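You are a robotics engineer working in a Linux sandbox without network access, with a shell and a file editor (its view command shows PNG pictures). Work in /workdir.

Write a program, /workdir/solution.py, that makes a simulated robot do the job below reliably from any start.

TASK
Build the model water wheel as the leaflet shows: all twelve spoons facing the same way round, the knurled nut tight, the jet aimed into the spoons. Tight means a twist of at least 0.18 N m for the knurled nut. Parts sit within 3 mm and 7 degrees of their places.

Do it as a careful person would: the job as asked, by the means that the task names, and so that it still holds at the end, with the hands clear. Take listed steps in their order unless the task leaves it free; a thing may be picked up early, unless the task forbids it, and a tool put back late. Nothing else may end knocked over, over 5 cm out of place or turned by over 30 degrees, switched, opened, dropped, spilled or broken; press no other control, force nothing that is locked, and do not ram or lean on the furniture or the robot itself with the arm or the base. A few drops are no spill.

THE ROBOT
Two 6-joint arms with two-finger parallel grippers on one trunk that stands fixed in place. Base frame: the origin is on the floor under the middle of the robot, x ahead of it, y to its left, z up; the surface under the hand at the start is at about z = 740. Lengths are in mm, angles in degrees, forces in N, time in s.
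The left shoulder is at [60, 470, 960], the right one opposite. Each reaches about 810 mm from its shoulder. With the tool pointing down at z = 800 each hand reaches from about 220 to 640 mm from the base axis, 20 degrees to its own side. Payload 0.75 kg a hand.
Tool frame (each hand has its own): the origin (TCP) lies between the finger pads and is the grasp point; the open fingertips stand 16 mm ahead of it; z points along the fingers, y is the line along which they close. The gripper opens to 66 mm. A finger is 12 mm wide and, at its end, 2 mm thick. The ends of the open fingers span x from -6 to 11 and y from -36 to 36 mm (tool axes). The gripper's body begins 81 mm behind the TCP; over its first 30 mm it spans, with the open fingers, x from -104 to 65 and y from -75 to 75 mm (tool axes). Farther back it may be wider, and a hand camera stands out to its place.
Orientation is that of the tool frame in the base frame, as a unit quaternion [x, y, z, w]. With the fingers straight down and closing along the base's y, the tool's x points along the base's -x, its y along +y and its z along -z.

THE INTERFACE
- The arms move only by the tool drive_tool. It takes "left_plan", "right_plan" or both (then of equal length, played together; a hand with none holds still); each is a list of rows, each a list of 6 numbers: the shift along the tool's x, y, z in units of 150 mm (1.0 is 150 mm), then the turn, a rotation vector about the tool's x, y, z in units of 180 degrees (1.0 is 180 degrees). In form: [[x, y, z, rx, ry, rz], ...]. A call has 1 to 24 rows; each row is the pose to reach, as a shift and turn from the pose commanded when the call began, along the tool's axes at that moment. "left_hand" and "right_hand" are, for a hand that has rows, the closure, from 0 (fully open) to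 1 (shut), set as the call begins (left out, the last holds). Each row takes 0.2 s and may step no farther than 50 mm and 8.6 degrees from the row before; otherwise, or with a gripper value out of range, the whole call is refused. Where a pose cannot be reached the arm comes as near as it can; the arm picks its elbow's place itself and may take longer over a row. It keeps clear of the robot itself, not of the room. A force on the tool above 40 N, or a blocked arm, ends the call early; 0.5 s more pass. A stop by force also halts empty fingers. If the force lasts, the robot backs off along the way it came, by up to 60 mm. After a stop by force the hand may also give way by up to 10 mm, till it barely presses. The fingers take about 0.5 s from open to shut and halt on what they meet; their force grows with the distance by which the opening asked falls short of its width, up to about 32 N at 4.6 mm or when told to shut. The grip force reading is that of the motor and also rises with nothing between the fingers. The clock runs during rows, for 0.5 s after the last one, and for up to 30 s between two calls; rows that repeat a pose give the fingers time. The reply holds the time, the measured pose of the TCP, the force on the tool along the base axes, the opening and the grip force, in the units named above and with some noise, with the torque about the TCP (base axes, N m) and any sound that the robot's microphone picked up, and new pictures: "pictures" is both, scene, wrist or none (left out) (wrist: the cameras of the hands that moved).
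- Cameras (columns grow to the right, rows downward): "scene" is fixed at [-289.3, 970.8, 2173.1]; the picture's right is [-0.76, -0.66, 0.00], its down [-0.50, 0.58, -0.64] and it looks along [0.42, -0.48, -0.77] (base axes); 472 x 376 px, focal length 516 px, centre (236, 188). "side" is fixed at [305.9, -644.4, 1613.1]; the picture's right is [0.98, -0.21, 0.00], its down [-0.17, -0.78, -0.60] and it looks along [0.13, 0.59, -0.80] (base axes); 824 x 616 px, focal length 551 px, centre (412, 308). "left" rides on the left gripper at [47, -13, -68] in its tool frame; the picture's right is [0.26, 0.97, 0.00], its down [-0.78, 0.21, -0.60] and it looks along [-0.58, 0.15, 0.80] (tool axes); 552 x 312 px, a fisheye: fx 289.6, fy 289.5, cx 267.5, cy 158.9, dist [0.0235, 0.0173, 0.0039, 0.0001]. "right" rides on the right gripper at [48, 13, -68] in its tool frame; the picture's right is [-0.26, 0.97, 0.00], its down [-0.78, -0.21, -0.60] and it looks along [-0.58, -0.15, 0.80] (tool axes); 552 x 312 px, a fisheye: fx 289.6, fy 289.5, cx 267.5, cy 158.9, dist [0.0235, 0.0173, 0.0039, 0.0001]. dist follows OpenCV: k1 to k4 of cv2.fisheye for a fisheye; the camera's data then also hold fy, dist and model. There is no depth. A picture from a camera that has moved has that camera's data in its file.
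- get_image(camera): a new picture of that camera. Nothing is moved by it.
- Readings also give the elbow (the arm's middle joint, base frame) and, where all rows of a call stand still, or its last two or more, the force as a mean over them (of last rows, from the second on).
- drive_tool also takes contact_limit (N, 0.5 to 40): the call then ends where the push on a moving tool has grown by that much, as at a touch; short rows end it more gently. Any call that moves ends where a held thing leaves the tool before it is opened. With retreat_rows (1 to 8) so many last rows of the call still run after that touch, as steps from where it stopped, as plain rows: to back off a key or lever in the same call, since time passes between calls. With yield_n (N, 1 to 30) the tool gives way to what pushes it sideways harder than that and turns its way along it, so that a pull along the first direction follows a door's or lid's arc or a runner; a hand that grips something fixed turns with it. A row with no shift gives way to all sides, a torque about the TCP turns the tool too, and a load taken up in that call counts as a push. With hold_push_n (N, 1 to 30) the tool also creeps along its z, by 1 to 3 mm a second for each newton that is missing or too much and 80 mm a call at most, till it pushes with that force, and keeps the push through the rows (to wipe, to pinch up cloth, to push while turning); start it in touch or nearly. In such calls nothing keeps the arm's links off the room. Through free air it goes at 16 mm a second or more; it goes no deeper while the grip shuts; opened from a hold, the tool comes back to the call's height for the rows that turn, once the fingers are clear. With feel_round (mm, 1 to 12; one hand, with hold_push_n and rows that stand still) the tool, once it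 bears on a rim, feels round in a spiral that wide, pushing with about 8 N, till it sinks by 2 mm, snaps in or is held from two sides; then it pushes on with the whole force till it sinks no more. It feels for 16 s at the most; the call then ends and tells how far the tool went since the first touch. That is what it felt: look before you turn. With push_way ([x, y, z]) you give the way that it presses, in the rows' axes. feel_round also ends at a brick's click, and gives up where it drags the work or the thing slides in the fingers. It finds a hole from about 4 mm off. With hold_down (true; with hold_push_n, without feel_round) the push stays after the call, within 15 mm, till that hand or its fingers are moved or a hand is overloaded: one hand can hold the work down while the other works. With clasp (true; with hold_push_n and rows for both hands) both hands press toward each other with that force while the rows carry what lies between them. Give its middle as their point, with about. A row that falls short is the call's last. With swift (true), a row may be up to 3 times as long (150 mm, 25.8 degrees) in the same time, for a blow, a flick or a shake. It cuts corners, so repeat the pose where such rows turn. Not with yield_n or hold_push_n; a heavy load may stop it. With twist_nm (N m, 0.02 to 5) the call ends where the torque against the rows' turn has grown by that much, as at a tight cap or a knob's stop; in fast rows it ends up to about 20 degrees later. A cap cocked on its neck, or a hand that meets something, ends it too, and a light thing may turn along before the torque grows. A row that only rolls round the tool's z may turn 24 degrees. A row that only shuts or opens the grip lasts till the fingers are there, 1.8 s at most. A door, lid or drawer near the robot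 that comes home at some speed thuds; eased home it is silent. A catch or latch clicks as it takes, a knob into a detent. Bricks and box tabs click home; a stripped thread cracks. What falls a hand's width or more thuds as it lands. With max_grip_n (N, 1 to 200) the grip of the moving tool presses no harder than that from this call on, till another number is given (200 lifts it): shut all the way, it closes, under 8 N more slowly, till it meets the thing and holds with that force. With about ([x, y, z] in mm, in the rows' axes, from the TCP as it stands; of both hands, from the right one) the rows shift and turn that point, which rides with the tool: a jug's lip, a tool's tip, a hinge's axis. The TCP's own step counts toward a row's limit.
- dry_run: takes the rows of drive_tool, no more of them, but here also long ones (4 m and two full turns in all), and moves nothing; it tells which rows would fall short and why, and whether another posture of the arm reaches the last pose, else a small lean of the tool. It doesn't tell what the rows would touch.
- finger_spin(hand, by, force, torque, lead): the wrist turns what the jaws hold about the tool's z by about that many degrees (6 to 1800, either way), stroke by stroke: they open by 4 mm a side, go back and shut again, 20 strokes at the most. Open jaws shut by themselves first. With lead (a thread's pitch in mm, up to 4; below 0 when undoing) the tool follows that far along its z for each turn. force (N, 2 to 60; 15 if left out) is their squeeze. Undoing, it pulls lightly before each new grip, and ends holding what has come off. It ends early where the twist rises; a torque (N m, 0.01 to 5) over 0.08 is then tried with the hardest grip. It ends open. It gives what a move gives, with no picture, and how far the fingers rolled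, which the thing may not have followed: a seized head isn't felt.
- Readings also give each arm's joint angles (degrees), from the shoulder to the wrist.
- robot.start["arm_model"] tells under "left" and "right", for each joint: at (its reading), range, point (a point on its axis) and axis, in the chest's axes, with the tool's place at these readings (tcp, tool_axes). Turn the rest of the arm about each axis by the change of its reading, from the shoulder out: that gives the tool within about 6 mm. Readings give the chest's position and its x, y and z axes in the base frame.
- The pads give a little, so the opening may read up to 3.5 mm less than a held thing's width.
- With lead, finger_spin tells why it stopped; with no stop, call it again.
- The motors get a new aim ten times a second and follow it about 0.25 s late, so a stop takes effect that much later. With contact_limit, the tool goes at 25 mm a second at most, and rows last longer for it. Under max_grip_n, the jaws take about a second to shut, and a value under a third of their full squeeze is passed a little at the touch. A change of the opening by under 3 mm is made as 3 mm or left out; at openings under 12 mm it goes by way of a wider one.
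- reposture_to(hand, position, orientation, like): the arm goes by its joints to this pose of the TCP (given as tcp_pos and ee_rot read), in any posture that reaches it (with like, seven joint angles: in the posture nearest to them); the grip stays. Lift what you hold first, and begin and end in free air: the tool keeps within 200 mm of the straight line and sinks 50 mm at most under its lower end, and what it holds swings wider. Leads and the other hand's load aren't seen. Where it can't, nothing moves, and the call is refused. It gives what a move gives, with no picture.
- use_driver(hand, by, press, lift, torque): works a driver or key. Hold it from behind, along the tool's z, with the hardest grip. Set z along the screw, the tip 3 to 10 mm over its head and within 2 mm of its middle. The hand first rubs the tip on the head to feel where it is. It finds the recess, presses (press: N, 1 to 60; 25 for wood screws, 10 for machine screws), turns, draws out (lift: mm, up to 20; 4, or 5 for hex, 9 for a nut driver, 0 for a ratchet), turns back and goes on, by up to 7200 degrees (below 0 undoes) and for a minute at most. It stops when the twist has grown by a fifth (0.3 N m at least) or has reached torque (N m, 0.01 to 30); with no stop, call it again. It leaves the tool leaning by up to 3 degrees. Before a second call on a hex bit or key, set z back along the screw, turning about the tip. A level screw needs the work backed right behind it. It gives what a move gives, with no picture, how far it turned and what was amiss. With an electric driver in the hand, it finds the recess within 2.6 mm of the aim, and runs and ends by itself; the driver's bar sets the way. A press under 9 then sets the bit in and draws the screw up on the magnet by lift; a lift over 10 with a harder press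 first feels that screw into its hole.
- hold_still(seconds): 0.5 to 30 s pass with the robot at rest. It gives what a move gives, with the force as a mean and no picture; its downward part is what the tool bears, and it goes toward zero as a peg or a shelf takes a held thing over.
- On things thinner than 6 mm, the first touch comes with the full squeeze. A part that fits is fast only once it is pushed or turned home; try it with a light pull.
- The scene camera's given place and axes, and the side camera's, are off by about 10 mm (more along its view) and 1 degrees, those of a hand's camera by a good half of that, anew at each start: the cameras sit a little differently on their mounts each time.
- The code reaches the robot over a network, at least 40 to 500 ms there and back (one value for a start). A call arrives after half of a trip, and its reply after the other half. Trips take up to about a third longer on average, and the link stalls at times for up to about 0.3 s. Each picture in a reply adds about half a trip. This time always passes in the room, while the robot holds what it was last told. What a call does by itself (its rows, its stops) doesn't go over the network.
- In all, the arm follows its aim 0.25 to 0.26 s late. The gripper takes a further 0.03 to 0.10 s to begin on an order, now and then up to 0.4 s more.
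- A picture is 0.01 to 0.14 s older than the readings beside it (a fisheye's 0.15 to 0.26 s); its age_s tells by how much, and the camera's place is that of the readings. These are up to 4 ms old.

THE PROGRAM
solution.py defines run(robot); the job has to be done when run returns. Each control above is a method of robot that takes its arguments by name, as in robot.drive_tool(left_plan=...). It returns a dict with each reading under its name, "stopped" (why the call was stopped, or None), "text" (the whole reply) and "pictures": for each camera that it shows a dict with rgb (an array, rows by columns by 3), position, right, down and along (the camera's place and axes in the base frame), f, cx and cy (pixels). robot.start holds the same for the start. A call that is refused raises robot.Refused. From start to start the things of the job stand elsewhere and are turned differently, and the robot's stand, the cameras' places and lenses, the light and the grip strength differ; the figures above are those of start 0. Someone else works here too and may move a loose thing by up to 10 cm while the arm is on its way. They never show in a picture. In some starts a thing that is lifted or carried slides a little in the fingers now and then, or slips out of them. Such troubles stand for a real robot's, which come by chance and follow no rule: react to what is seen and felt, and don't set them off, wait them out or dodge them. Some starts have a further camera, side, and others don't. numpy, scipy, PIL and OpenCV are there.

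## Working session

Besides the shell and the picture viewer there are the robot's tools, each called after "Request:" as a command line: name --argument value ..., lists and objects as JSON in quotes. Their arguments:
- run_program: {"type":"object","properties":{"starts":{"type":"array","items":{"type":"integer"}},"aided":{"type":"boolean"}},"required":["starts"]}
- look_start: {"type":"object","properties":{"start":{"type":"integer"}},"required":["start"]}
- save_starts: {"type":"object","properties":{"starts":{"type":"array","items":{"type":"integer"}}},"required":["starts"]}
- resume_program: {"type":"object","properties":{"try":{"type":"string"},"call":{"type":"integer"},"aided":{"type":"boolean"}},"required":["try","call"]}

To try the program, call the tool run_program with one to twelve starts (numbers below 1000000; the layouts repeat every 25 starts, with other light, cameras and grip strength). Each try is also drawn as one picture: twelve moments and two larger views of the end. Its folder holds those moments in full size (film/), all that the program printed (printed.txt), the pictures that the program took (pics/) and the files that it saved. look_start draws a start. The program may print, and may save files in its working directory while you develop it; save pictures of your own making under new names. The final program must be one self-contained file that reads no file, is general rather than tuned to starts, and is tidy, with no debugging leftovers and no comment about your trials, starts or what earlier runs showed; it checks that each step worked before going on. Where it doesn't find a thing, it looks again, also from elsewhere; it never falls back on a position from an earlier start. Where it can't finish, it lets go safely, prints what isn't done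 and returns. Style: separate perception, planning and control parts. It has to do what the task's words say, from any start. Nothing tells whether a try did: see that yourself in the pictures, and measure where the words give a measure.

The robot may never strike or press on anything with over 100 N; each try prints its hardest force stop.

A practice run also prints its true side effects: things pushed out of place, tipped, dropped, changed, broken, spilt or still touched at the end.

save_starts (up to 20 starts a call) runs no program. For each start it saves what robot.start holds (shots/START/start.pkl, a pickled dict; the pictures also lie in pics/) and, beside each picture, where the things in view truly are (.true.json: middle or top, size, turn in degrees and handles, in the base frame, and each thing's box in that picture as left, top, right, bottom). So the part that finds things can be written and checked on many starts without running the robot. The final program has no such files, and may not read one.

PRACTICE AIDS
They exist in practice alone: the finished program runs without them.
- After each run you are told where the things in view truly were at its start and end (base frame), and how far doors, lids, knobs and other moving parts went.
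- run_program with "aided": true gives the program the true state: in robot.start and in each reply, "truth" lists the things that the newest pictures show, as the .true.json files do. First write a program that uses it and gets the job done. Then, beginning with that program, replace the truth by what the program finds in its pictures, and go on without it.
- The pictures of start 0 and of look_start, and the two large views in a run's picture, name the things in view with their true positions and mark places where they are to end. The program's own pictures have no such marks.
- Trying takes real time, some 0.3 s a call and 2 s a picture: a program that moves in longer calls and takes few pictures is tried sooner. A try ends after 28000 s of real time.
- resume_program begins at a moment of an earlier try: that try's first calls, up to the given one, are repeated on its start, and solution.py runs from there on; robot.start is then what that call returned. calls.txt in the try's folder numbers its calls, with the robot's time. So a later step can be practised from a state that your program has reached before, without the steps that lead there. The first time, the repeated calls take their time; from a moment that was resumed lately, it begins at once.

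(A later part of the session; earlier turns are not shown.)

```bash
cd /workdir && wc -l src/*.py && cat src/10_base.py src/20_shapes.py src/30_kit.py
```

```text
   140 src/10_base.py
   237 src/20_shapes.py
    91 src/30_kit.py
   106 src/35_robot.py
   114 src/38_scene.py
   229 src/40_view.py
   261 src/50_find.py
   127 src/55_calibrate.py
    93 src/58_check.py
    97 src/60_space.py
    98 src/62_grips.py
   294 src/64_plan.py
   150 src/70_arm.py
   235 src/75_crew.py
   300 src/80_job.py
  2572 total
"""Builds the model water wheel with two arms.

Lengths are in mm and angles in degrees. A pose is a 4 x 4 matrix. The file has these parts: geometry, the models
of the kit and of the robot, perception, planning, control, and the steps of the job.
"""
import copy
import itertools
from collections import namedtuple
from functools import cache, cached_property, partial

import cv2
import numpy as np
from scipy import fft, ndimage, optimize
from scipy.spatial.transform import Rotation

cv2.setNumThreads(1)

# ----------------------------------------------------------------------------------------------------------------
# Geometry
# ----------------------------------------------------------------------------------------------------------------

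UP = np.array([0.0, 0.0, 1.0])


def shift(x, y=None, z=None):
    pose = np.eye(4)
    pose[:3, 3] = x if y is None else (x, y, z)
    return pose


def about_axis(axis, angle):
    c, s = np.cos(np.radians(angle)), np.sin(np.radians(angle))
    i, j = (axis + 1) % 3, (axis + 2) % 3
    pose = np.eye(4)
    pose[i, i], pose[i, j], pose[j, i], pose[j, j] = c, -s, s, c
    return pose


def rx(angle):
    return about_axis(0, angle)


def ry(angle):
    return about_axis(1, angle)


def rz(angle):
    return about_axis(2, angle)


def inverse(pose):
    out = np.eye(4)
    out[:3, :3] = pose[:3, :3].T
    out[:3, 3] = -pose[:3, :3].T @ pose[:3, 3]
    return out


def apply(pose, points):
    return np.asarray(points) @ pose[:3, :3].T + pose[:3, 3]


def apply_each(poses, points):
    """Points at each of several poses."""
    poses = np.asarray(poses)
    return points @ poses[..., :3, :3].swapaxes(-1, -2) + poses[..., None, :3, 3]


def unit(vectors):
    vectors = np.asarray(vectors)
    return vectors / (np.sqrt((vectors * vectors).sum(-1, keepdims=True)) + 1e-12)


def cross(a, b):
    return a[..., [1, 2, 0]] * b[..., [2, 0, 1]] - a[..., [2, 0, 1]] * b[..., [1, 2, 0]]


def dot(a, b):
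    return np.einsum('...i,...i->...', a, b)


def wrap(angle, period=360.0):
    return (angle + period / 2) % period - period / 2


def heading(vector):
    return np.degrees(np.arctan2(vector[1], vector[0]))


def levelled(pose):
    return shift(pose[:3, 3]) @ rz(heading(pose[:2, 0]))


def angle_between(a, b):
    return np.degrees(np.arccos(np.clip(unit(a) @ unit(b), -1, 1)))


def nudge(step):
    """The pose of a step (shift, rotation vector in degrees)."""
    pose = shift(step[:3])
    pose[:3, :3] = cv2.Rodrigues(np.radians(np.asarray(step[3:], float)))[0]
    return pose


def step_of(pose):
    """The inverse of nudge."""
    return np.r_[pose[:3, 3], Rotation.from_matrix(pose[:3, :3]).as_rotvec(degrees=True)]


def step_between(a, b):
    """The step from pose a to pose b, along the axes of a."""
    return step_of(inverse(a) @ b)


def adjoint(pose):
    """Carries a small step along the axes of the pose into the frame in which the pose is given."""
    rot, out = pose[:3, :3], np.zeros((6, 6))
    out[:3, :3] = out[3:, 3:] = rot
    out[:3, 3:] = np.radians(cross(pose[:3, 3], rot.T).T)
    return out


def turn_about(point, turn):
    return shift(point) @ turn @ shift(-np.asarray(point))


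def level_moves(point, xs, ys, yaws):
    """All moves in the plane by these shifts, and by these turns about a point."""
    turns = [turn_about(point, rz(yaw)) for yaw in yaws]
    return np.array([shift(x, y, 0) @ turn for x, y, turn in itertools.product(xs, ys, turns)])


def turn_onto(a, b):
    """The least turn that takes direction a to direction b."""
    return nudge(np.r_[0, 0, 0, unit(cross(np.asarray(a, float), np.asarray(b, float))) * angle_between(a, b)])


def poses_between(a, b, count):
    """Poses on the straight way from a to b, without a."""
    step = step_between(a, b)
    return [a @ nudge(step * (k + 1) / count) for k in range(count)]
# ----------------------------------------------------------------------------------------------------------------
# Shapes
# ----------------------------------------------------------------------------------------------------------------

FIELD_REACH = 15.0


class Solid:
    """A body given by a test for inner points and by points on its edges.

    An edge point has a tangent (zero on a smooth surface) and the normals on its two sides.
    """

    def __init__(self, rows, inside):
        self.points, self.tangents, self.first, self.second = (np.concatenate(part) for part in zip(*rows))
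        self.inside = inside

    def placed(self, pose):
        """The solid after a move, which may also stretch it."""
        back = np.linalg.inv(pose)
        row = (apply(pose, self.points), unit(self.tangents @ pose[:3, :3].T),
               unit(self.first @ back[:3, :3]), unit(self.second @ back[:3, :3]))
        return Solid([row], lambda points: self.inside(apply(back, points)))


def area_test(loops):
    """A test for points of the plane inside the first loop and outside the others."""
    low = loops[0].min(0) - 1
    size = np.ceil((loops[0].max(0) + 1 - low) * 4).astype(int)
    area = np.zeros(size[::-1], np.uint8)
    cv2.fillPoly(area, [np.round((loop - low) * 64).astype(np.int32) for loop in loops], 1, shift=4)

    def test(a, b):
        cols = np.clip(np.round((a - low[0]) * 4).astype(int), 0, size[0] - 1)
        rows = np.clip(np.round((b - low[1]) * 4).astype(int), 0, size[1] - 1)
        return area[rows, cols] > 0
    return test


def sides_of(loop, hole=False):
    """For each side of a plane loop: its ends, its outward normal, the normal before it, and if it starts sharp."""
    after = np.roll(loop, -1, 0)
    counter_clockwise = (loop[:, 0] * after[:, 1] - loop[:, 1] * after[:, 0]).sum() > 0
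    normals = unit((after - loop)[:, ::-1] * [1, -1]) * (1 if counter_clockwise != hole else -1)
    before = np.roll(normals, 1, 0)
    return zip(loop, after, normals, before, dot(normals, before) < 0.93)


def spaced(a, b, spacing):
    count = max(1, int(round(np.linalg.norm(np.subtract(b, a)) / spacing)))
    return np.asarray(a, float) + np.outer((np.arange(count) + 0.5) / count, np.subtract(b, a))


def edge_row(points, tangent, first, second):
    return tuple(np.broadcast_to(np.asarray(part, float), points.shape) for part in (points, tangent, first, second))


def prism(loops, low, high, spacing=2.5):
    """An outline with holes, drawn out along z."""
    loops = [np.array(loop, float) for loop in loops]
    rows = []
    for index, loop in enumerate(loops):
        for a, b, normal, before, sharp in sides_of(loop, index > 0):
            for z, cap in ((low, -UP), (high, UP)):
                rows.append(edge_row(spaced([*a, z], [*b, z], spacing), unit([*(b - a), 0]), [*normal, 0], cap))
            rows.append(edge_row(spaced([*a, low], [*a, high], spacing), UP * sharp, [*normal, 0], [*before, 0]))
    test = area_test(loops)
    return Solid(rows, lambda p: test(p[:, 0], p[:, 1]) & (p[:, 2] >= low) & (p[:, 2] <= high))


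def lathe(profile, spacing=2.5):
    """A closed profile (radius, height) turned about z."""
    profile = np.array(profile, float)
    rows = []

    def ring(vector, angles):
        return np.c_[vector[0] * np.cos(angles), vector[0] * np.sin(angles), np.full(len(angles), vector[1])]

    for a, b, normal, before, sharp in sides_of(profile):
        if a[0] > 0:
            angles = np.linspace(0, 2 * np.pi, max(8, int(round(2 * np.pi * a[0] / spacing))), endpoint=False)
            rows.append((ring(a, angles), ring([sharp, 0], angles + np.pi / 2), ring(normal, angles),
                         ring(before, angles)))
        if abs(normal[0]) > 0.02 and a[0] + b[0] > 0 and np.linalg.norm(b - a) > 1.2:
            angles = np.linspace(0, 2 * np.pi, 36, endpoint=False)
            for point in spaced(a, b, spacing):
                rows.append((ring(point, angles), np.zeros((36, 3)), ring(normal, angles - np.pi / 36),
                             ring(normal, angles + np.pi / 36)))
    test = area_test([profile])
    return Solid(rows, lambda p: test(np.hypot(p[:, 0], p[:, 1]), p[:, 2]))


def loft(sections, spacing=2.5):
    """A body through rectangles (z, least x, most x, least y, most y), given by falling z."""
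    sections = np.array(sections, float)
    loops = [np.array([(a, c, z), (b, c, z), (b, d, z), (a, d, z)]) for z, a, b, c, d in sections]
    rows = []
    for index, (upper, lower) in enumerate(zip(loops, loops[1:])):
        along = np.roll(upper, -1, 0) - upper
        normals = unit(cross(lower - upper, along))
        for k in range(4):
            rows.append(edge_row(spaced(upper[k], lower[k], spacing), unit(lower[k] - upper[k]), normals[k],
                                 normals[k - 1]))
            if index == 0:
                rows.append(edge_row(spaced(upper[k], upper[k] + along[k], spacing / 2), unit(along[k]), normals[k], UP))

    def inside(points):
        a, b, c, d = (np.interp(-points[:, 2], -sections[:, 0], bound) for bound in sections.T[1:])
        x, y, z = points.T
        return (x >= a) & (x <= b) & (y >= c) & (y <= d) & (z <= sections[0, 0]) & (z >= sections[-1, 0])
    return Solid(rows, inside)


def rectangle(length, width, x=0.0, y=0.0):
    return [(x + a * length / 2, y + b * width / 2) for a, b in ((-1, -1), (1, -1), (1, 1), (-1, 1))]


def circle(radius, count=24):
    angles = np.linspace(0, 2 * np.pi, count, endpoint=False)
    return radius * np.c_[np.cos(angles), np.sin(angles)]


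def block(length, width, low, high, x=0.0, y=0.0, spacing=2.5):
    return prism([rectangle(length, width, x, y)], low, high, spacing)


def tube(inner, outer, low, high, spacing=2.5):
    return lathe([(inner, low), (outer, low), (outer, high), (inner, high)], spacing)


def depths_in(grid, most):
    """For each cell of a grid, how many cells away the nearest one is that is not set, up to a most."""
    flat = np.array([cv2.distanceTransform(np.uint8(layer), cv2.DIST_L2, cv2.DIST_MASK_PRECISE) for layer in grid])
    across = -np.square(np.arange(-most, most + 1.0))[:, None, None]
    return np.sqrt(ndimage.grey_erosion(np.square(np.minimum(flat, most)), structure=across))


class Shape:
    """A rigid thing made of solids: its edges, and the space that it fills."""

    def __init__(self, name, solids, cell=1.0, mass=0.0):
        self.name, self.solids, self.cell, self.mass = name, solids, cell, mass
        self.points, self.tangents, self.first, self.second = (
            np.concatenate([getattr(solid, name) for solid in solids]).astype(np.float32)
            for name in ('points', 'tangents', 'first', 'second'))
        self.sharp = self.tangents.any(1)
        self.low, self.high = self.points.min(0) - 2 * cell, self.points.max(0) + 2 * cell
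        self.centre = (self.low + self.high) / 2
        self.radius = float(np.linalg.norm(self.points - self.centre, axis=1).max())

    @cached_property
    def filled(self):
        grid = np.zeros(np.ceil((self.high - self.low) / self.cell).astype(int), bool)
        for solid in self.solids:
            first = ((solid.points.min(0) - self.low) / self.cell - 1).astype(int)
            last = np.minimum(((solid.points.max(0) - self.low) / self.cell + 2).astype(int), grid.shape)
            part = grid[tuple(slice(a, b) for a, b in zip(first, last))]
            cells = np.indices(part.shape[1:]).reshape(2, -1).T
            for index, layer in enumerate(part):
                points = (np.c_[np.full(len(cells), index), cells] + first + 0.5) * self.cell + self.low
                layer |= solid.inside(points).reshape(layer.shape)
        return grid

    @cached_property
    def skin(self):
        """Points that cover the surface."""
        cells = np.argwhere(self.filled & ~ndimage.binary_erosion(self.filled))
        _, kept = np.unique((cells * self.cell // 3).astype(int) @ [1 << 20, 1 << 10, 1], return_index=True)
        return np.r_[(cells[kept] + 0.5) * self.cell + self.low, self.points[self.sharp]].astype(np.float32)

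    @cached_property
    def outline(self):
        """Fewer points of the surface, a few hundred, with the outermost among them."""
        points = self.skin[np.argsort(-np.linalg.norm(self.skin - self.centre, axis=1))]
        return points[np.unique((points // (self.radius / 9)).astype(int) @ [1 << 20, 1 << 10, 1], return_index=True)[1]]

    @cached_property
    def corners(self):
        """The outermost points in some directions."""
        ways = np.array(list(itertools.product((-1, 0, 1), repeat=3))) + 0.01
        return self.points[np.unique((self.points @ ways.T).argmax(0))]

    @cached_property
    def inner(self):
        """Some points spread through the inside."""
        cells = np.argwhere(self.filled)
        return (cells[np.random.default_rng(0).integers(len(cells), size=200)] + 0.5) * self.cell + self.low

    @cached_property
    def field(self):
        """The distance to the surface (below zero inside), on a grid that reaches beyond the shape."""
        margin = int(np.ceil(FIELD_REACH / self.cell))
        grid = np.pad(self.filled, margin)
        return np.where(grid, 0.5 - depths_in(grid, margin + 1), depths_in(~grid, margin + 1) - 0.5) * self.cell

    def distances(self, points):
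        """How far points are from the surface; FIELD_REACH at the most."""
        cells = (points - self.low) / self.cell + np.ceil(FIELD_REACH / self.cell) - 0.5
        near = ((cells > 0) & (cells < np.array(self.field.shape) - 1)).all(-1)
        out = np.full(near.shape, FIELD_REACH)
        out[near] = np.minimum(ndimage.map_coordinates(self.field, cells[near].T, order=1), FIELD_REACH)
        return out

    def holds(self, points):
        cells = ((points - self.low) / self.cell).astype(np.int32)
        np.clip(cells, 0, np.array(self.filled.shape) - 1, out=cells)
        return self.filled[cells[..., 0], cells[..., 1], cells[..., 2]]

    def hides(self, points, eye):
        """Which points are behind the shape as seen from the eye (all in the shape's frame)."""
        way = unit(eye - points).astype(np.float32)
        with np.errstate(divide='ignore', invalid='ignore'):
            a, b = (self.low - points) / way, (self.high - points) / way
        enter, leave = np.maximum(np.minimum(a, b).max(1), 1.2), np.maximum(a, b).min(1)
        hidden = np.zeros(len(points), bool)
        rays = np.flatnonzero(leave > enter)
        if len(rays):
            lengths = (leave - enter)[rays]
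            steps = np.linspace(0, 1, int(np.clip(lengths.max() / 2, 3, 32)), dtype=np.float32) ** 1.4
            along = enter[rays, None] + lengths[:, None] * steps
            hidden[rays] = self.holds(points[rays, None] + way[rays, None] * along[..., None]).any(1)
        return hidden

    def edges(self, eye, most=None):
        """The edge points seen from the eye (in the shape's frame): their numbers, and the way across the edge."""
        sight = unit(eye.astype(np.float32) - self.points)
        first, second = dot(self.first, sight), dot(self.second, sight)
        ids = np.flatnonzero((first * second < 0) | (self.sharp & (first > 0) & (second > 0)))
        if most and len(ids) > 1.5 * most:
            ids = ids[np.linspace(0, len(ids) - 1, int(1.5 * most)).astype(int)]
        sight, middle = sight[ids], self.first[ids] + self.second[ids]
        across = np.where(self.sharp[ids, None], cross(self.tangents[ids], sight),
                          middle - dot(middle, sight)[:, None] * sight)
        across *= np.where(dot(across, middle) < 0, -1, 1)[:, None]
        clear = self.first[ids] * (first[ids, None] > -0.1) + self.second[ids] * (second[ids, None] > -0.1)
        seen = (dot(across, across) > 0.05) & ~self.hides(self.points[ids] + 0.9 * self.cell * clear, eye)
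        return ids[seen], unit(across[seen])
# ----------------------------------------------------------------------------------------------------------------
# The kit
# ----------------------------------------------------------------------------------------------------------------

TABLE = 740.0
MAT = 10.0
SLOTS = 12
BOSS_TOP, AXLE_TOP, SOCKET_TOP = 33.6, 106.0, 39.0
SOCKET, HOLDER = (-93.3, 104.4), (22.3, -88.1)
CRADLES = list(itertools.product((-103.4, 26.6), range(-100, 101, 40)))
FLANGE_TOP, SLOT_FLOOR, DRUM_TOP, THREAD_TOP, HUB_TOP = 5.8, 8.3, 21.85, 52.0, 69.0
COVER_TOP, WASHER_HEIGHT, NUT_HEIGHT, PULLEY_HEIGHT, PEG_LENGTH = 16.0, 8.0, 12.0, 18.0, 18.2
THREAD_START, PITCH = 46.3, 2.0
ROOT_RADIUS, STEM_HEIGHT, STEM_WIDTH = 35.25, 13.8, 6.1
LEAFLET_WIDTH, LEAFLET_FACE = 420.0, shift(0, 0, 4) @ ry(29.5)


def rack_shape():
    solids = [block(299, 259, 0, MAT, spacing=5)]
    for x, y in CRADLES:
        solids.append(block(43.2, 18.2, MAT, MAT + 5.7, x, y, 3))
        solids += [block(9.8, 4.4, MAT + 5.7, MAT + 12.5, x - 3.5, y + side, 3) for side in (-5.87, 5.87)]
    return Shape('rack', solids, 1.5)


def tray_shape():
    holder = prism([rectangle(40.2, 40.2, *HOLDER), rectangle(18.6, 18.6, *HOLDER)], MAT, MAT + 20)
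    pegs = [tube(0, radius, MAT, MAT + height).placed(shift(x, y, 0))
            for x, y, radius, height in ((-45, -29.9, 10.4, 8.2), (-115.3, -37.8, 4.9, 6.5), (105.3, -92, 7, 8.1))]
    return Shape('tray', [block(299.7, 260, 0, MAT, spacing=5), holder, *pegs], 2.0)


def stand_shape():
    board = 19.3
    return Shape('stand', [
        block(240, 260, 0, board, spacing=5), lathe([(0, board), (30, board), (22, BOSS_TOP), (0, BOSS_TOP)]),
        lathe([(0, BOSS_TOP), (5.9, BOSS_TOP), (5.9, 100.6), (3.2, AXLE_TOP), (0, AXLE_TOP)]),
        prism([rectangle(39.4, 39.4, *SOCKET), rectangle(18.8, 18.8, *SOCKET)], board, SOCKET_TOP)], 2.0)


def hub_shape():
    drum, neck, pocket, inner, outer, bore = 52.05, 3.36, 6.28, 34.9, 42.55, 6.0
    slot = [(outer, -neck), (outer, -pocket), (inner, -pocket), (inner, pocket), (outer, pocket), (outer, neck)]
    first = np.arcsin(neck / drum)
    rim = [(drum * np.cos(a), drum * np.sin(a)) for a in np.linspace(first, 2 * np.pi / SLOTS - first, 5)]
    outline = np.concatenate([np.array(slot + rim) @ rz(360 / SLOTS * k)[:2, :2].T for k in range(SLOTS)])
    return Shape('hub', [tube(bore, 76.3, 0, FLANGE_TOP, 3.5), tube(bore, drum, FLANGE_TOP, SLOT_FLOOR, 3.5),
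                         prism([outline], SLOT_FLOOR, DRUM_TOP),
                         tube(bore, 11.8, DRUM_TOP, 37.4), tube(bore, 11.8, 37.4, THREAD_TOP),
                         prism([rectangle(16.5, 16.5), circle(bore, 18)], THREAD_TOP, HUB_TOP)], mass=0.17)


def spoon_shape():
    """Along x from the root; it stands in the wheel with z up, and its bowl opens towards -y."""
    width, length, depth, wall = 13.65, 15.8, 10.3, 1.8
    angles = np.radians(np.linspace(0, 90, 8))
    profile = np.r_[np.c_[np.sin(angles) * width, -np.cos(angles) * depth],
                    np.c_[np.sin(angles) * (width - wall), -np.cos(angles) * (depth - wall)][::-1]]
    bowl = lathe(profile, 2).placed(shift(59.5, -3.5, 0) @ np.diag([length / width, 1, 1, 1]) @ rx(90))
    half = STEM_HEIGHT / 2
    return Shape('spoon', [block(7, 12, -half, half, 3.5, spacing=1.5),
                           block(36.4, STEM_WIDTH, -half, half, 25.2, spacing=2), bowl], 0.75, 0.045)


def pulley_shape():
    half, hole = PULLEY_HEIGHT / 2, rectangle(17.3, 17.3)
    return Shape('pulley', [prism([circle(27, 60), hole], -half, 3.5 - half),
                            prism([circle(22, 48), hole], 3.5 - half, half - 3.5),
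                            prism([circle(27, 60), hole], half - 3.5, half)])


def nozzle_shape():
    """A block on a square peg; the jet leaves along x."""
    return Shape('nozzle', [block(24.1, 25, 0, 28.8, spacing=2), block(18.1, 18.1, -PEG_LENGTH, 0, spacing=2),
                            lathe([(0, 0), (10, 0), (3.8, 22.3), (0, 22.3)], 2).placed(shift(12, 0, 15.6) @ ry(90)),
                            tube(0, 5.7, 0, 13.1, 2).placed(shift(-12, 0, 15.6) @ ry(-90))])


RACK, TRAY, STAND, HUB = rack_shape(), tray_shape(), stand_shape(), hub_shape()
SPOON, PULLEY, NOZZLE = spoon_shape(), pulley_shape(), nozzle_shape()
BOWL, SQUARE = Shape('bowl', SPOON.solids[-1:], SPOON.cell), Shape('square', HUB.solids[-1:])
WASHER = Shape('washer', [tube(6.2, 20, -WASHER_HEIGHT / 2, WASHER_HEIGHT / 2, 2)])
NUT = Shape('nut', [tube(12, 22.4, -NUT_HEIGHT / 2, NUT_HEIGHT / 2, 2)])
COVER = Shape('cover', [lathe([(12, 0), (52.1, 0), (52.1, 3.8), (23.8, 3.8), (23.8, COVER_TOP), (12, COVER_TOP)])])
WHEEL = Shape('wheel', [lathe([(0, 0), (100, 2), (110.6, 15), (108, 22), (102, 27.3), (95, 28.8), (28, 26), (27, 70),
                               (0, 70)], 8)], 1.5)
LEAFLET = Shape('leaflet', [block(2, LEAFLET_WIDTH, 0, 297, 1, spacing=8).placed(LEAFLET_FACE)], 5.0)

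# Where the kit keeps parts, by their shape and that of the mat.
HOMES = {(SPOON, RACK): [shift(x - 18.1, y, MAT + 14.4) for x, y in CRADLES],
         (NOZZLE, TRAY): [shift(*HOLDER, MAT + 20) @ rz(yaw) for yaw in range(0, 360, 90)]}
```

```bash
cd /workdir && cat src/35_robot.py src/38_scene.py src/40_view.py
```

```text
# ----------------------------------------------------------------------------------------------------------------
# The robot
# ----------------------------------------------------------------------------------------------------------------

LEFT, RIGHT = 'left', 'right'
INWARD = {LEFT: -1, RIGHT: 1}
SHOULDERS = {LEFT: np.array([60.0, 470.0, 960.0]), RIGHT: np.array([60.0, -470.0, 960.0])}
ELBOW, FOREARM, HAND = np.array([60.0, 0.0, 300.0]), 300.0, 199.8
LEAST_JOINTS = np.array([-110.0, -85.0, 28.0, -125.0, 13.0, -173.0])
MOST_JOINTS = np.array([110.0, 69.5, 165.0, 125.0, 120.0, 173.0])
JOINT_AXES = np.array([2, 1, 1, 2, 1, 2])
FULL_GAP = 66.0


def joint_frames(side, joints):
    """The frames of the six joints, each after its turn, and that of the tool."""
    frames = [shift(SHOULDERS[side]) @ rz(joints[0])]
    for link in (ry(joints[1]), shift(ELBOW) @ ry(joints[2]), shift(0, 0, FOREARM) @ rz(joints[3]), ry(joints[4]),
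                 rz(joints[5]), shift(0, 0, HAND)):
        frames.append(frames[-1] @ link)
    return np.array(frames)


def tool_pose(side, joints):
    return joint_frames(side, joints)[-1]


def solve_joints(side, poses):
    """The joint angles for poses of the tool, with the elbow up and the wrist bent down; NaN where it is too far."""
    wrist = poses[..., :3, 3] - HAND * poses[..., :3, 2] - SHOULDERS[side]
    upper, crook = np.linalg.norm(ELBOW), np.arctan2(ELBOW[0], ELBOW[2])
    cosine = (dot(wrist, wrist) - upper ** 2 - FOREARM ** 2) / (2 * upper * FOREARM)
    bend = np.arccos(np.where(abs(cosine) <= 1, cosine, np.nan))
    swing = np.arctan2(wrist[..., 1], wrist[..., 0])
    lift = (np.arctan2(np.hypot(wrist[..., 0], wrist[..., 1]), wrist[..., 2])
            - np.arctan2(FOREARM * np.sin(bend), upper + FOREARM * cosine))
    level = np.stack([np.cos(swing), np.sin(swing), 0 * swing], -1)
    along = level * np.sin(lift + bend)[..., None] + UP * np.cos(lift + bend)[..., None]
    sideways = cross(UP, level)
    turn = np.stack([cross(sideways, along), sideways, along], -2) @ poses[..., :3, :3]
    return np.degrees(np.stack([swing, lift - crook, bend + crook, np.arctan2(turn[..., 1, 2], turn[..., 0, 2]),
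                                np.arccos(np.clip(turn[..., 2, 2], -1, 1)),
                                np.arctan2(turn[..., 2, 1], -turn[..., 2, 0])], -1))


def joint_room(joints):
    """How far the joints are from the ends of the ranges that are used."""
    return np.nan_to_num(np.minimum(joints - LEAST_JOINTS, MOST_JOINTS - joints).min(-1), nan=-180.0)


def weight_torques(side, joints, load=0.0):
    """The torques (N m) that the arm's own weight and a load (kg) put on its joints."""
    frames = joint_frames(side, joints)
    axes, torques = frames[np.arange(6), :3, JOINT_AXES], np.zeros(6)
    for link, mass, centre in ((1, 0.8, ELBOW / 2), (2, 0.7, (0, 0, 170)), (4, 0.15, (0, 0, 45)),
                               (5, 0.65, (-12, 0, 100)), (5, load, (0, 0, HAND + 15))):
        levers = apply(frames[link], centre) - frames[:link + 1, :3, 3]
        torques[:link + 1] -= 9.81e-3 * mass * cross(axes[:link + 1], levers)[:, 2]
    return torques


def sag_and_friction(side, joints, load):
    """How far (degrees) the joints hang below their commands, and how far friction holds them back."""
    torques = weight_torques(side, joints, load)
    return (np.array([0, 0.22, -0.1, 0, 0, 0]) + [0, 0.175, 0.12, 0.8, 0.6, 0] * torques,
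            np.array([0.16, 0.55, 0.25, 0.14, 0.26, 0.18]) + [0, 0.095, 0.05, 0, 0, 0] * abs(torques))


def pointing(bearing, lean, roll):
    """The tool's orientation: down, leaning out along a bearing, and rolled about its own z."""
    return rz(bearing) @ ry(180 - lean) @ rz(roll)


def bearing_of(side, point):
    return heading(point - SHOULDERS[side])


FINGER_SECTIONS = np.array([(15.15, -1.43, 8.59, 0.16, 1.39), (-36, -20.1, 18.42, 5.4, 25), (-47, -25, 28.5, 6, 28),
                            (-62, -29, 29, 6, 28.5), (-81, -24, 24, 6, 28.5)])
FINGER = Shape('finger', [loft(FINGER_SECTIONS)])
FINGER_END = Shape('finger', [loft(FINGER_SECTIONS[:2], 2.0)], 0.5)
PALM = Shape('palm', [block(56, 150, -115, -81, spacing=14), block(80, 70, -200, -115, spacing=16),
                      block(45, 54, -115, -56, 43, spacing=12), block(80, 54, -135, -81, -64, spacing=14)], 3.0)
ARM_LINK = Shape('forearm', [block(70, 80, 0, FOREARM + 30, spacing=25)], 5.0)


def finger_ring(z, count=4):
    """Points round a finger at one height."""
    a, b, c, d = (np.interp(-z, -FINGER_SECTIONS[:, 0], bound) for bound in FINGER_SECTIONS.T[1:])
    along = np.linspace(a, b, count)
    return np.c_[np.r_[along, b, along[::-1], a], np.repeat([c, (c + d) / 2, d, (c + d) / 2], [count, 1, count, 1]),
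                 np.full(2 * count + 2, z)]


FINGER_RINGS = np.array([finger_ring(z) for z in (15.1, 12, 9, 5, 1, -4, -9, -15, -21, -28, -36, -42, -47, -55, -62, -72)])
FINGER_POINTS = FINGER_RINGS.reshape(-1, 3)
FINGER_SLABS = np.concatenate([FINGER_RINGS[:-2], FINGER_RINGS[1:-1]], 1)


def finger_poses(gap):
    """Where the two fingers are in the tool's frame; the second is the mirror image of the first."""
    return shift(0, gap / 2, 0), np.diag([1.0, -1.0, 1.0, 1.0]) @ shift(0, gap / 2, 0)


def finger_points(gap):
    return np.concatenate([apply(pose, FINGER_POINTS) for pose in finger_poses(gap)])
# ----------------------------------------------------------------------------------------------------------------
# The scene
# ----------------------------------------------------------------------------------------------------------------


class Trouble(Exception):
    """A step did not go as it should."""


class Astray(Trouble):
    """A thing is not where the scene has it."""

    def __init__(self, thing, message):
        super().__init__(message)
        self.thing = thing


class Thing:
    """A shape at a pose.

    merit says how well the pictures bore it out, base is the thing on which it is seated, and riders are things
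    (in its own frame) that are taken as one with it.
    """

    def __init__(self, shape, pose, base=None, riders=()):
        self.shape, self.pose, self.base, self.riders, self.merit = shape, pose, base, riders, 1.0

    def at(self, pose):
        return Thing(self.shape, pose, riders=self.riders)

    def pieces(self):
        return [self] + [rider.at(self.pose @ rider.pose) for rider in self.riders]

    @property
    def place(self):
        return self.pose[:3, 3]

    @property
    def centre(self):
        return apply(self.pose, self.shape.centre)


def distances_to(things, points):
    """How far points are from the nearest of the things, up to FIELD_REACH."""
    flat = points.reshape(-1, 3)
    gaps, (x, y, z) = np.full(len(flat), FIELD_REACH), np.ascontiguousarray(flat.T)
    for thing in things:
        centre = thing.centre
        reach = abs(thing.pose[:3, :3]) @ (thing.shape.high - thing.shape.low) / 2 + FIELD_REACH
        near = np.flatnonzero(abs(z - centre[2]) < reach[2])
        near = near[(abs(x[near] - centre[0]) < reach[0]) & (abs(y[near] - centre[1]) < reach[1])]
        if len(near):
            gaps[near] = np.minimum(gaps[near], thing.shape.distances(apply(inverse(thing.pose), flat[near])))
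    return gaps.reshape(points.shape[:-1])


class Scene:
    """What is known of the table. Till it has been surveyed, the hands stay above all that may be on it.

    middle is the point between the two mats, and leaflet is the pose of the leaflet's foot.
    """

    def __init__(self):
        self.things = []
        self.floor = TABLE + AXLE_TOP + 5
        self.middle, self.leaflet = np.array([400.0, -40.0]), shift(575, -40, TABLE)

    def furnish(self, rack, tray, stand, leaflet):
        self.things += [rack, tray, stand]
        self.floor, self.middle, self.leaflet = TABLE, (rack.place + tray.place)[:2] / 2, leaflet.pose

    @property
    def bounds(self):
        return self.middle + np.array([[-225.0, -590.0], [400.0, 590.0]])

    def all(self, shape):
        return [thing for thing in self.things if thing.shape is shape]

    def loose(self, shape):
        return [thing for thing in self.all(shape) if thing.base is None]

    def seated(self, shape):
        return [thing for thing in self.all(shape) if thing.base is not None]

    def without(self, *things):
        return [thing for thing in self.things if thing not in things]

    def borne_by(self, base):
        """All that is seated on a thing, or on what is seated on it."""
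        own = [thing for thing in self.things if thing.base is base]
        return own + [thing for one in own for thing in self.borne_by(one)]

    def laden(self, base):
        """A copy of a thing, with all that it bears as its riders."""
        riders = [thing.at(inverse(base.pose) @ thing.pose) for thing in self.borne_by(base)]
        return Thing(base.shape, base.pose, riders=riders)

    def move(self, base, pose):
        """Moves a thing, and all that it bears."""
        move = pose @ inverse(base.pose)
        for thing in self.borne_by(base):
            thing.pose = move @ thing.pose
        base.pose = pose

    def off_leaflet(self, points):
        """How far points are from the space in which the leaflet leans."""
        local = apply(inverse(self.leaflet @ LEAFLET_FACE), points)
        return np.maximum(-local[..., 0], abs(local[..., 1]) - LEAFLET_WIDTH / 2) - 6

    def room(self, points, things):
        """How far points are from the table, the robot's platform, the leaflet and some things, up to FIELD_REACH."""
        platform = np.maximum(points[..., 0] - 188, points[..., 2] - 838)
        fixtures = np.minimum.reduce([points[..., 2] - self.floor, platform, self.off_leaflet(points)])
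        return np.minimum(fixtures, distances_to(things, points))
# ----------------------------------------------------------------------------------------------------------------
# Perception: pictures, and models laid over them
# ----------------------------------------------------------------------------------------------------------------

FAINT = 0.025
Trace = namedtuple('Trace', 'ids points across pixels steps')
Match = namedtuple('Match', 'slopes offsets weights')


class Calibration:
    """How an arm and its camera truly lie, given what is read.

    The errors are those of the six joints, a step of the shoulder, and a step of the camera on its mount. wood is
    the table's colour as this camera sees it.
    """

    SD = np.r_[0.8, 0.8, 0.8, 3, 2.5, 3, 4, 4, 4, 0.4, 0.4, 0.05, 5, 5, 5, 0.6, 0.6, 0.6]
    GIVE = np.array([0, 0, -0.04, -0.2, -0.28, 0])

    def __init__(self, side, mount):
        self.side, self.mount, self.errors = side, mount, np.zeros(18)
        self.wood = np.zeros(3, np.float32)

    @property
    def base(self):
        return turn_about(SHOULDERS[self.side], nudge(self.errors[6:12]))

    @property
    def eye(self):
        """The camera's pose in the tool's frame."""
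        return self.mount @ nudge(self.errors[12:])

    def frames(self, joints):
        bent = joints + self.errors[:6] + self.GIVE * weight_torques(self.side, joints)
        return self.base @ joint_frames(self.side, bent)

    def tool(self, joints):
        return self.frames(joints)[-1]

    def rough_joints(self, poses):
        """The readings at which the tool is at these poses, without the give of the wrist."""
        return solve_joints(self.side, inverse(self.base) @ np.asarray(poses)) - self.errors[:6]

    def joints(self, pose):
        rough = self.rough_joints(pose)
        return rough - self.GIVE * weight_torques(self.side, rough)

    def slopes(self, joints):
        """The step of the camera (in the base frame) for each of the errors."""
        frames = self.frames(joints)
        turns = [adjoint(frame)[:, 3 + axis] for frame, axis in zip(frames, JOINT_AXES)]
        return np.c_[np.transpose(turns), adjoint(shift(SHOULDERS[self.side])), adjoint(frames[-1] @ self.eye)]


class View:
    """A picture of a hand's camera. free marks where its own fingers are not; blinds are things held before it."""

    def __init__(self, picture, calibration, joints, gap):
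        self.rgb = np.ascontiguousarray(picture['rgb'][..., :3])
        self.focal = np.array([picture['f'], picture['fy']])
        self.middle = np.array([picture['cx'], picture['cy']])
        self.lens = np.array(picture['dist'])
        self.calibration, self.joints, self.gap = calibration, joints, gap
        self.tensors, self.blinds = {}, []
        self.locate()

    @property
    def place(self):
        return self.pose[:3, 3]

    def locate(self, margin=3):
        self.tool = self.calibration.tool(self.joints)
        self.pose = self.tool @ self.calibration.eye
        self.free = np.ones(self.rgb.shape[:2], np.uint8)
        for pose in finger_poses(self.gap):
            for slab in np.round(self.pixels(apply(self.tool @ pose, FINGER_SLABS))).astype(np.int32):
                cv2.fillConvexPoly(self.free, cv2.convexHull(slab), 0)
        self.free = cv2.erode(self.free, np.ones((2 * margin + 1,) * 2), borderValue=0)

    def bend(self, angle):
        square, k = angle * angle, self.lens
        return 1 + square * (k[0] + square * (k[1] + square * (k[2] + square * k[3])))

    def pixels(self, points):
        local = (points - self.place) @ self.pose[:3, :3]
        radius = np.hypot(local[..., 0], local[..., 1]) + 1e-9
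        angle = np.arctan2(radius, local[..., 2])
        return self.middle + self.focal * local[..., :2] * (angle * self.bend(angle) / radius)[..., None]

    def shows(self, pixels):
        return sample(self.free, pixels, cv2.INTER_NEAREST) > 0

    def colours(self, rgb):
        """Brightness, red over green and green over blue, as logarithms, and less those of the table's wood."""
        mix = np.array([[0.35, 0.45, 0.2], [1.6, -1.6, 0], [0, 0.8, -0.8]], np.float32)
        return cv2.transform(np.log(rgb.astype(np.float32) + 18), mix) - self.calibration.wood

    def tensor(self, blur):
        """How sharply the picture changes, and in which way (as a doubled angle)."""
        if blur not in self.tensors:
            smooth = cv2.GaussianBlur(self.colours(self.rgb), (0, 0), blur)
            gx, gy = (cv2.Sobel(smooth, -1, a, 1 - a, scale=np.hypot(blur, 1) / 8) for a in (1, 0))
            total = np.ones((1, 3), np.float32)
            self.tensors[blur] = cv2.merge([cv2.transform(gx * gx - gy * gy, total), cv2.transform(2 * gx * gy, total)])
        return self.tensors[blur]


def sample(image, pixels, how=cv2.INTER_LINEAR):
    """The image's values at any array of pixels; zero outside."""
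    flat = pixels.reshape(-1, 2).astype(np.float32)
    padded = np.zeros((len(flat) // 512 + 1, 512, 2), np.float32)
    padded.reshape(-1, 2)[:len(flat)] = flat
    values = cv2.remap(image, padded, None, how).reshape((-1,) + image.shape[2:])
    return values[:len(flat)].reshape(pixels.shape[:-1] + image.shape[2:])


def in_line(view, a, b):
    """Whether two things may overlap in a view."""
    ways = [thing.centre - view.place for thing in (a, b)]
    sizes = [np.arcsin(min(1.0, thing.shape.radius / np.linalg.norm(way))) for thing, way in zip((a, b), ways)]
    return angle_between(*ways) < np.degrees(sum(sizes))


def unhidden(view, thing, points, others):
    """Which points of a thing are not behind one of the others."""
    seen = np.ones(len(points), bool)
    for other in (*others, *view.blinds):
        if other is not thing and seen.any() and in_line(view, thing, other):
            back = inverse(other.pose)
            seen[seen] = ~other.shape.hides(apply(back, points[seen] + 1.5 * UP), apply(back, view.place))
    return seen


def trace_edges(view, thing, others=(), most=None):
    """Where the edges of a thing should show in a view. A step is one pixel across the edge."""
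    ids, across = thing.shape.edges(apply(inverse(thing.pose), view.place), most)
    points = apply(thing.pose, thing.shape.points[ids])
    pixels = view.pixels(points)
    seen = view.shows(pixels)
    seen[seen] = unhidden(view, thing, points[seen], others)
    points, pixels, across = points[seen], pixels[seen], across[seen] @ thing.pose[:3, :3].T
    reach = np.linalg.norm(points - view.place, axis=1, keepdims=True) / view.focal[0]
    return Trace(ids[seen], points, across / reach, pixels, view.pixels(points + across * reach) - pixels)


def edge_strength(view, pixels, steps, blur):
    way = unit(steps)
    tensor = sample(view.tensor(blur), pixels)
    along = tensor[..., 0] * (way[..., 0] ** 2 - way[..., 1] ** 2) + tensor[..., 1] * 2 * way[..., 0] * way[..., 1]
    return np.sqrt(np.maximum(2 * along - np.hypot(tensor[..., 0], tensor[..., 1]), 0))


def edge_scores(views, thing, moves):
    """How well a thing's edges lie on those of the views, roughly, after each of some small moves."""
    scores = np.zeros(len(moves))
    for view in views:
        trace = trace_edges(view, thing, most=200)
        for part in np.array_split(np.arange(len(moves)), len(moves) // 1000 + 1):
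            pixels = view.pixels(apply_each(moves[part], trace.points))
            strength = edge_strength(view, pixels, trace.steps, 2.0) * view.shows(pixels)
            scores[part] += (strength / (strength + 0.05)).sum(1)
    return scores


def match_edges(view, trace, spread):
    """For each traced point, the three best edges of the picture nearby; spread (pixels) is how far off it may be."""
    blur = 0.8 if spread < 2.5 else 2.0
    stride = max(0.5, blur / 2)
    count = np.ceil((2.5 * spread + 1) / stride) + 1
    offsets = np.arange(-count, count + 1) * stride
    pixels = trace.pixels[:, None] + trace.steps[:, None] * offsets[:, None]
    strength = edge_strength(view, pixels, trace.steps[:, None], blur)
    left, here, right = strength[:, :-2], strength[:, 1:-1], strength[:, 2:]
    peaks = here * ((here > left) & (here >= right) & view.shows(pixels[:, 1:-1]))
    best = np.argsort(-peaks, axis=1)[:, :3]
    left, here, right, peaks = (np.take_along_axis(a, best, 1) for a in (left, here, right, peaks))
    fine = np.clip(0.5 * (right - left) / np.maximum(2 * here - left - right, 1e-6), -0.5, 0.5)
    slopes = np.c_[trace.across, np.radians(cross(trace.points, trace.across))]
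    return Match(slopes, offsets[best + 1] + fine * stride, peaks ** 2 / (peaks ** 2 + FAINT ** 2))


def best_step(blocks, sd, gone, spread):
    """The change of some unknowns that lays traced points on their edges.

    A block is a match, the unknowns that bear on it, and the step in the base frame that each of them causes.
    """
    step = np.zeros(len(gone))
    blocks = [(match, columns, match.slopes @ steps) for match, columns, steps in blocks]
    for narrowing in (1.0, 0.85, 0.7, 0.6):
        matrix, pull = np.diag(1 / np.square(sd)), -gone / np.square(sd)
        for match, columns, slopes in blocks:
            misses = (match.offsets - (slopes @ step[columns])[:, None]) / (spread * narrowing)
            likely = match.weights * np.exp(-0.5 * misses ** 2)
            share = slopes.T / ((likely.sum(1) + 0.25) * (4 + spread ** 2))
            matrix[np.ix_(columns, columns)] += (share * likely.sum(1)) @ slopes
            pull[columns] += share @ (likely * match.offsets).sum(1)
        step = np.linalg.solve(matrix, pull)
    return step


def trace_all(views, thing, others, most):
    """The traces of a thing and of its riders, each with its view."""
    pieces = thing.pieces()
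    others = [other for other in others if other is not thing] + pieces
    traces = [(view, trace_edges(view, piece, others, most)) for view in views for piece in pieces]
    return [(view, trace) for view, trace in traces if len(trace.ids)]


def align(views, thing, sd, spreads, others=(), pivot=None, most=300):
    """A copy of the thing, moved till its edges lie on those of the pictures. Each spread is one round.

    sd says how far it may be off, as a step along the axes of the pivot (by default upright, at the thing's centre).
    """
    pivot = shift(thing.centre) if pivot is None else pivot
    others = [other for other in others if other is not thing]
    found, gone = thing.at(thing.pose), np.zeros(6)
    for spread in spreads:
        steps = adjoint(shift(apply(pivot, gone[:3]) - pivot[:3, 3]) @ pivot)
        blocks = [(match_edges(view, trace, spread), np.arange(6), steps)
                  for view, trace in trace_all(views, found, others, most)]
        gone = gone + best_step(blocks, sd, gone, spread)
        found.pose = pivot @ nudge(gone) @ inverse(pivot) @ thing.pose
    return found


def support(view, trace, slack=1.0):
    """For each traced point, how clearly (0 to 1) the picture has an edge there."""
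    match = match_edges(view, trace, slack)
    return (match.weights * np.exp(-0.5 * (match.offsets / slack) ** 2)).max(1)
```

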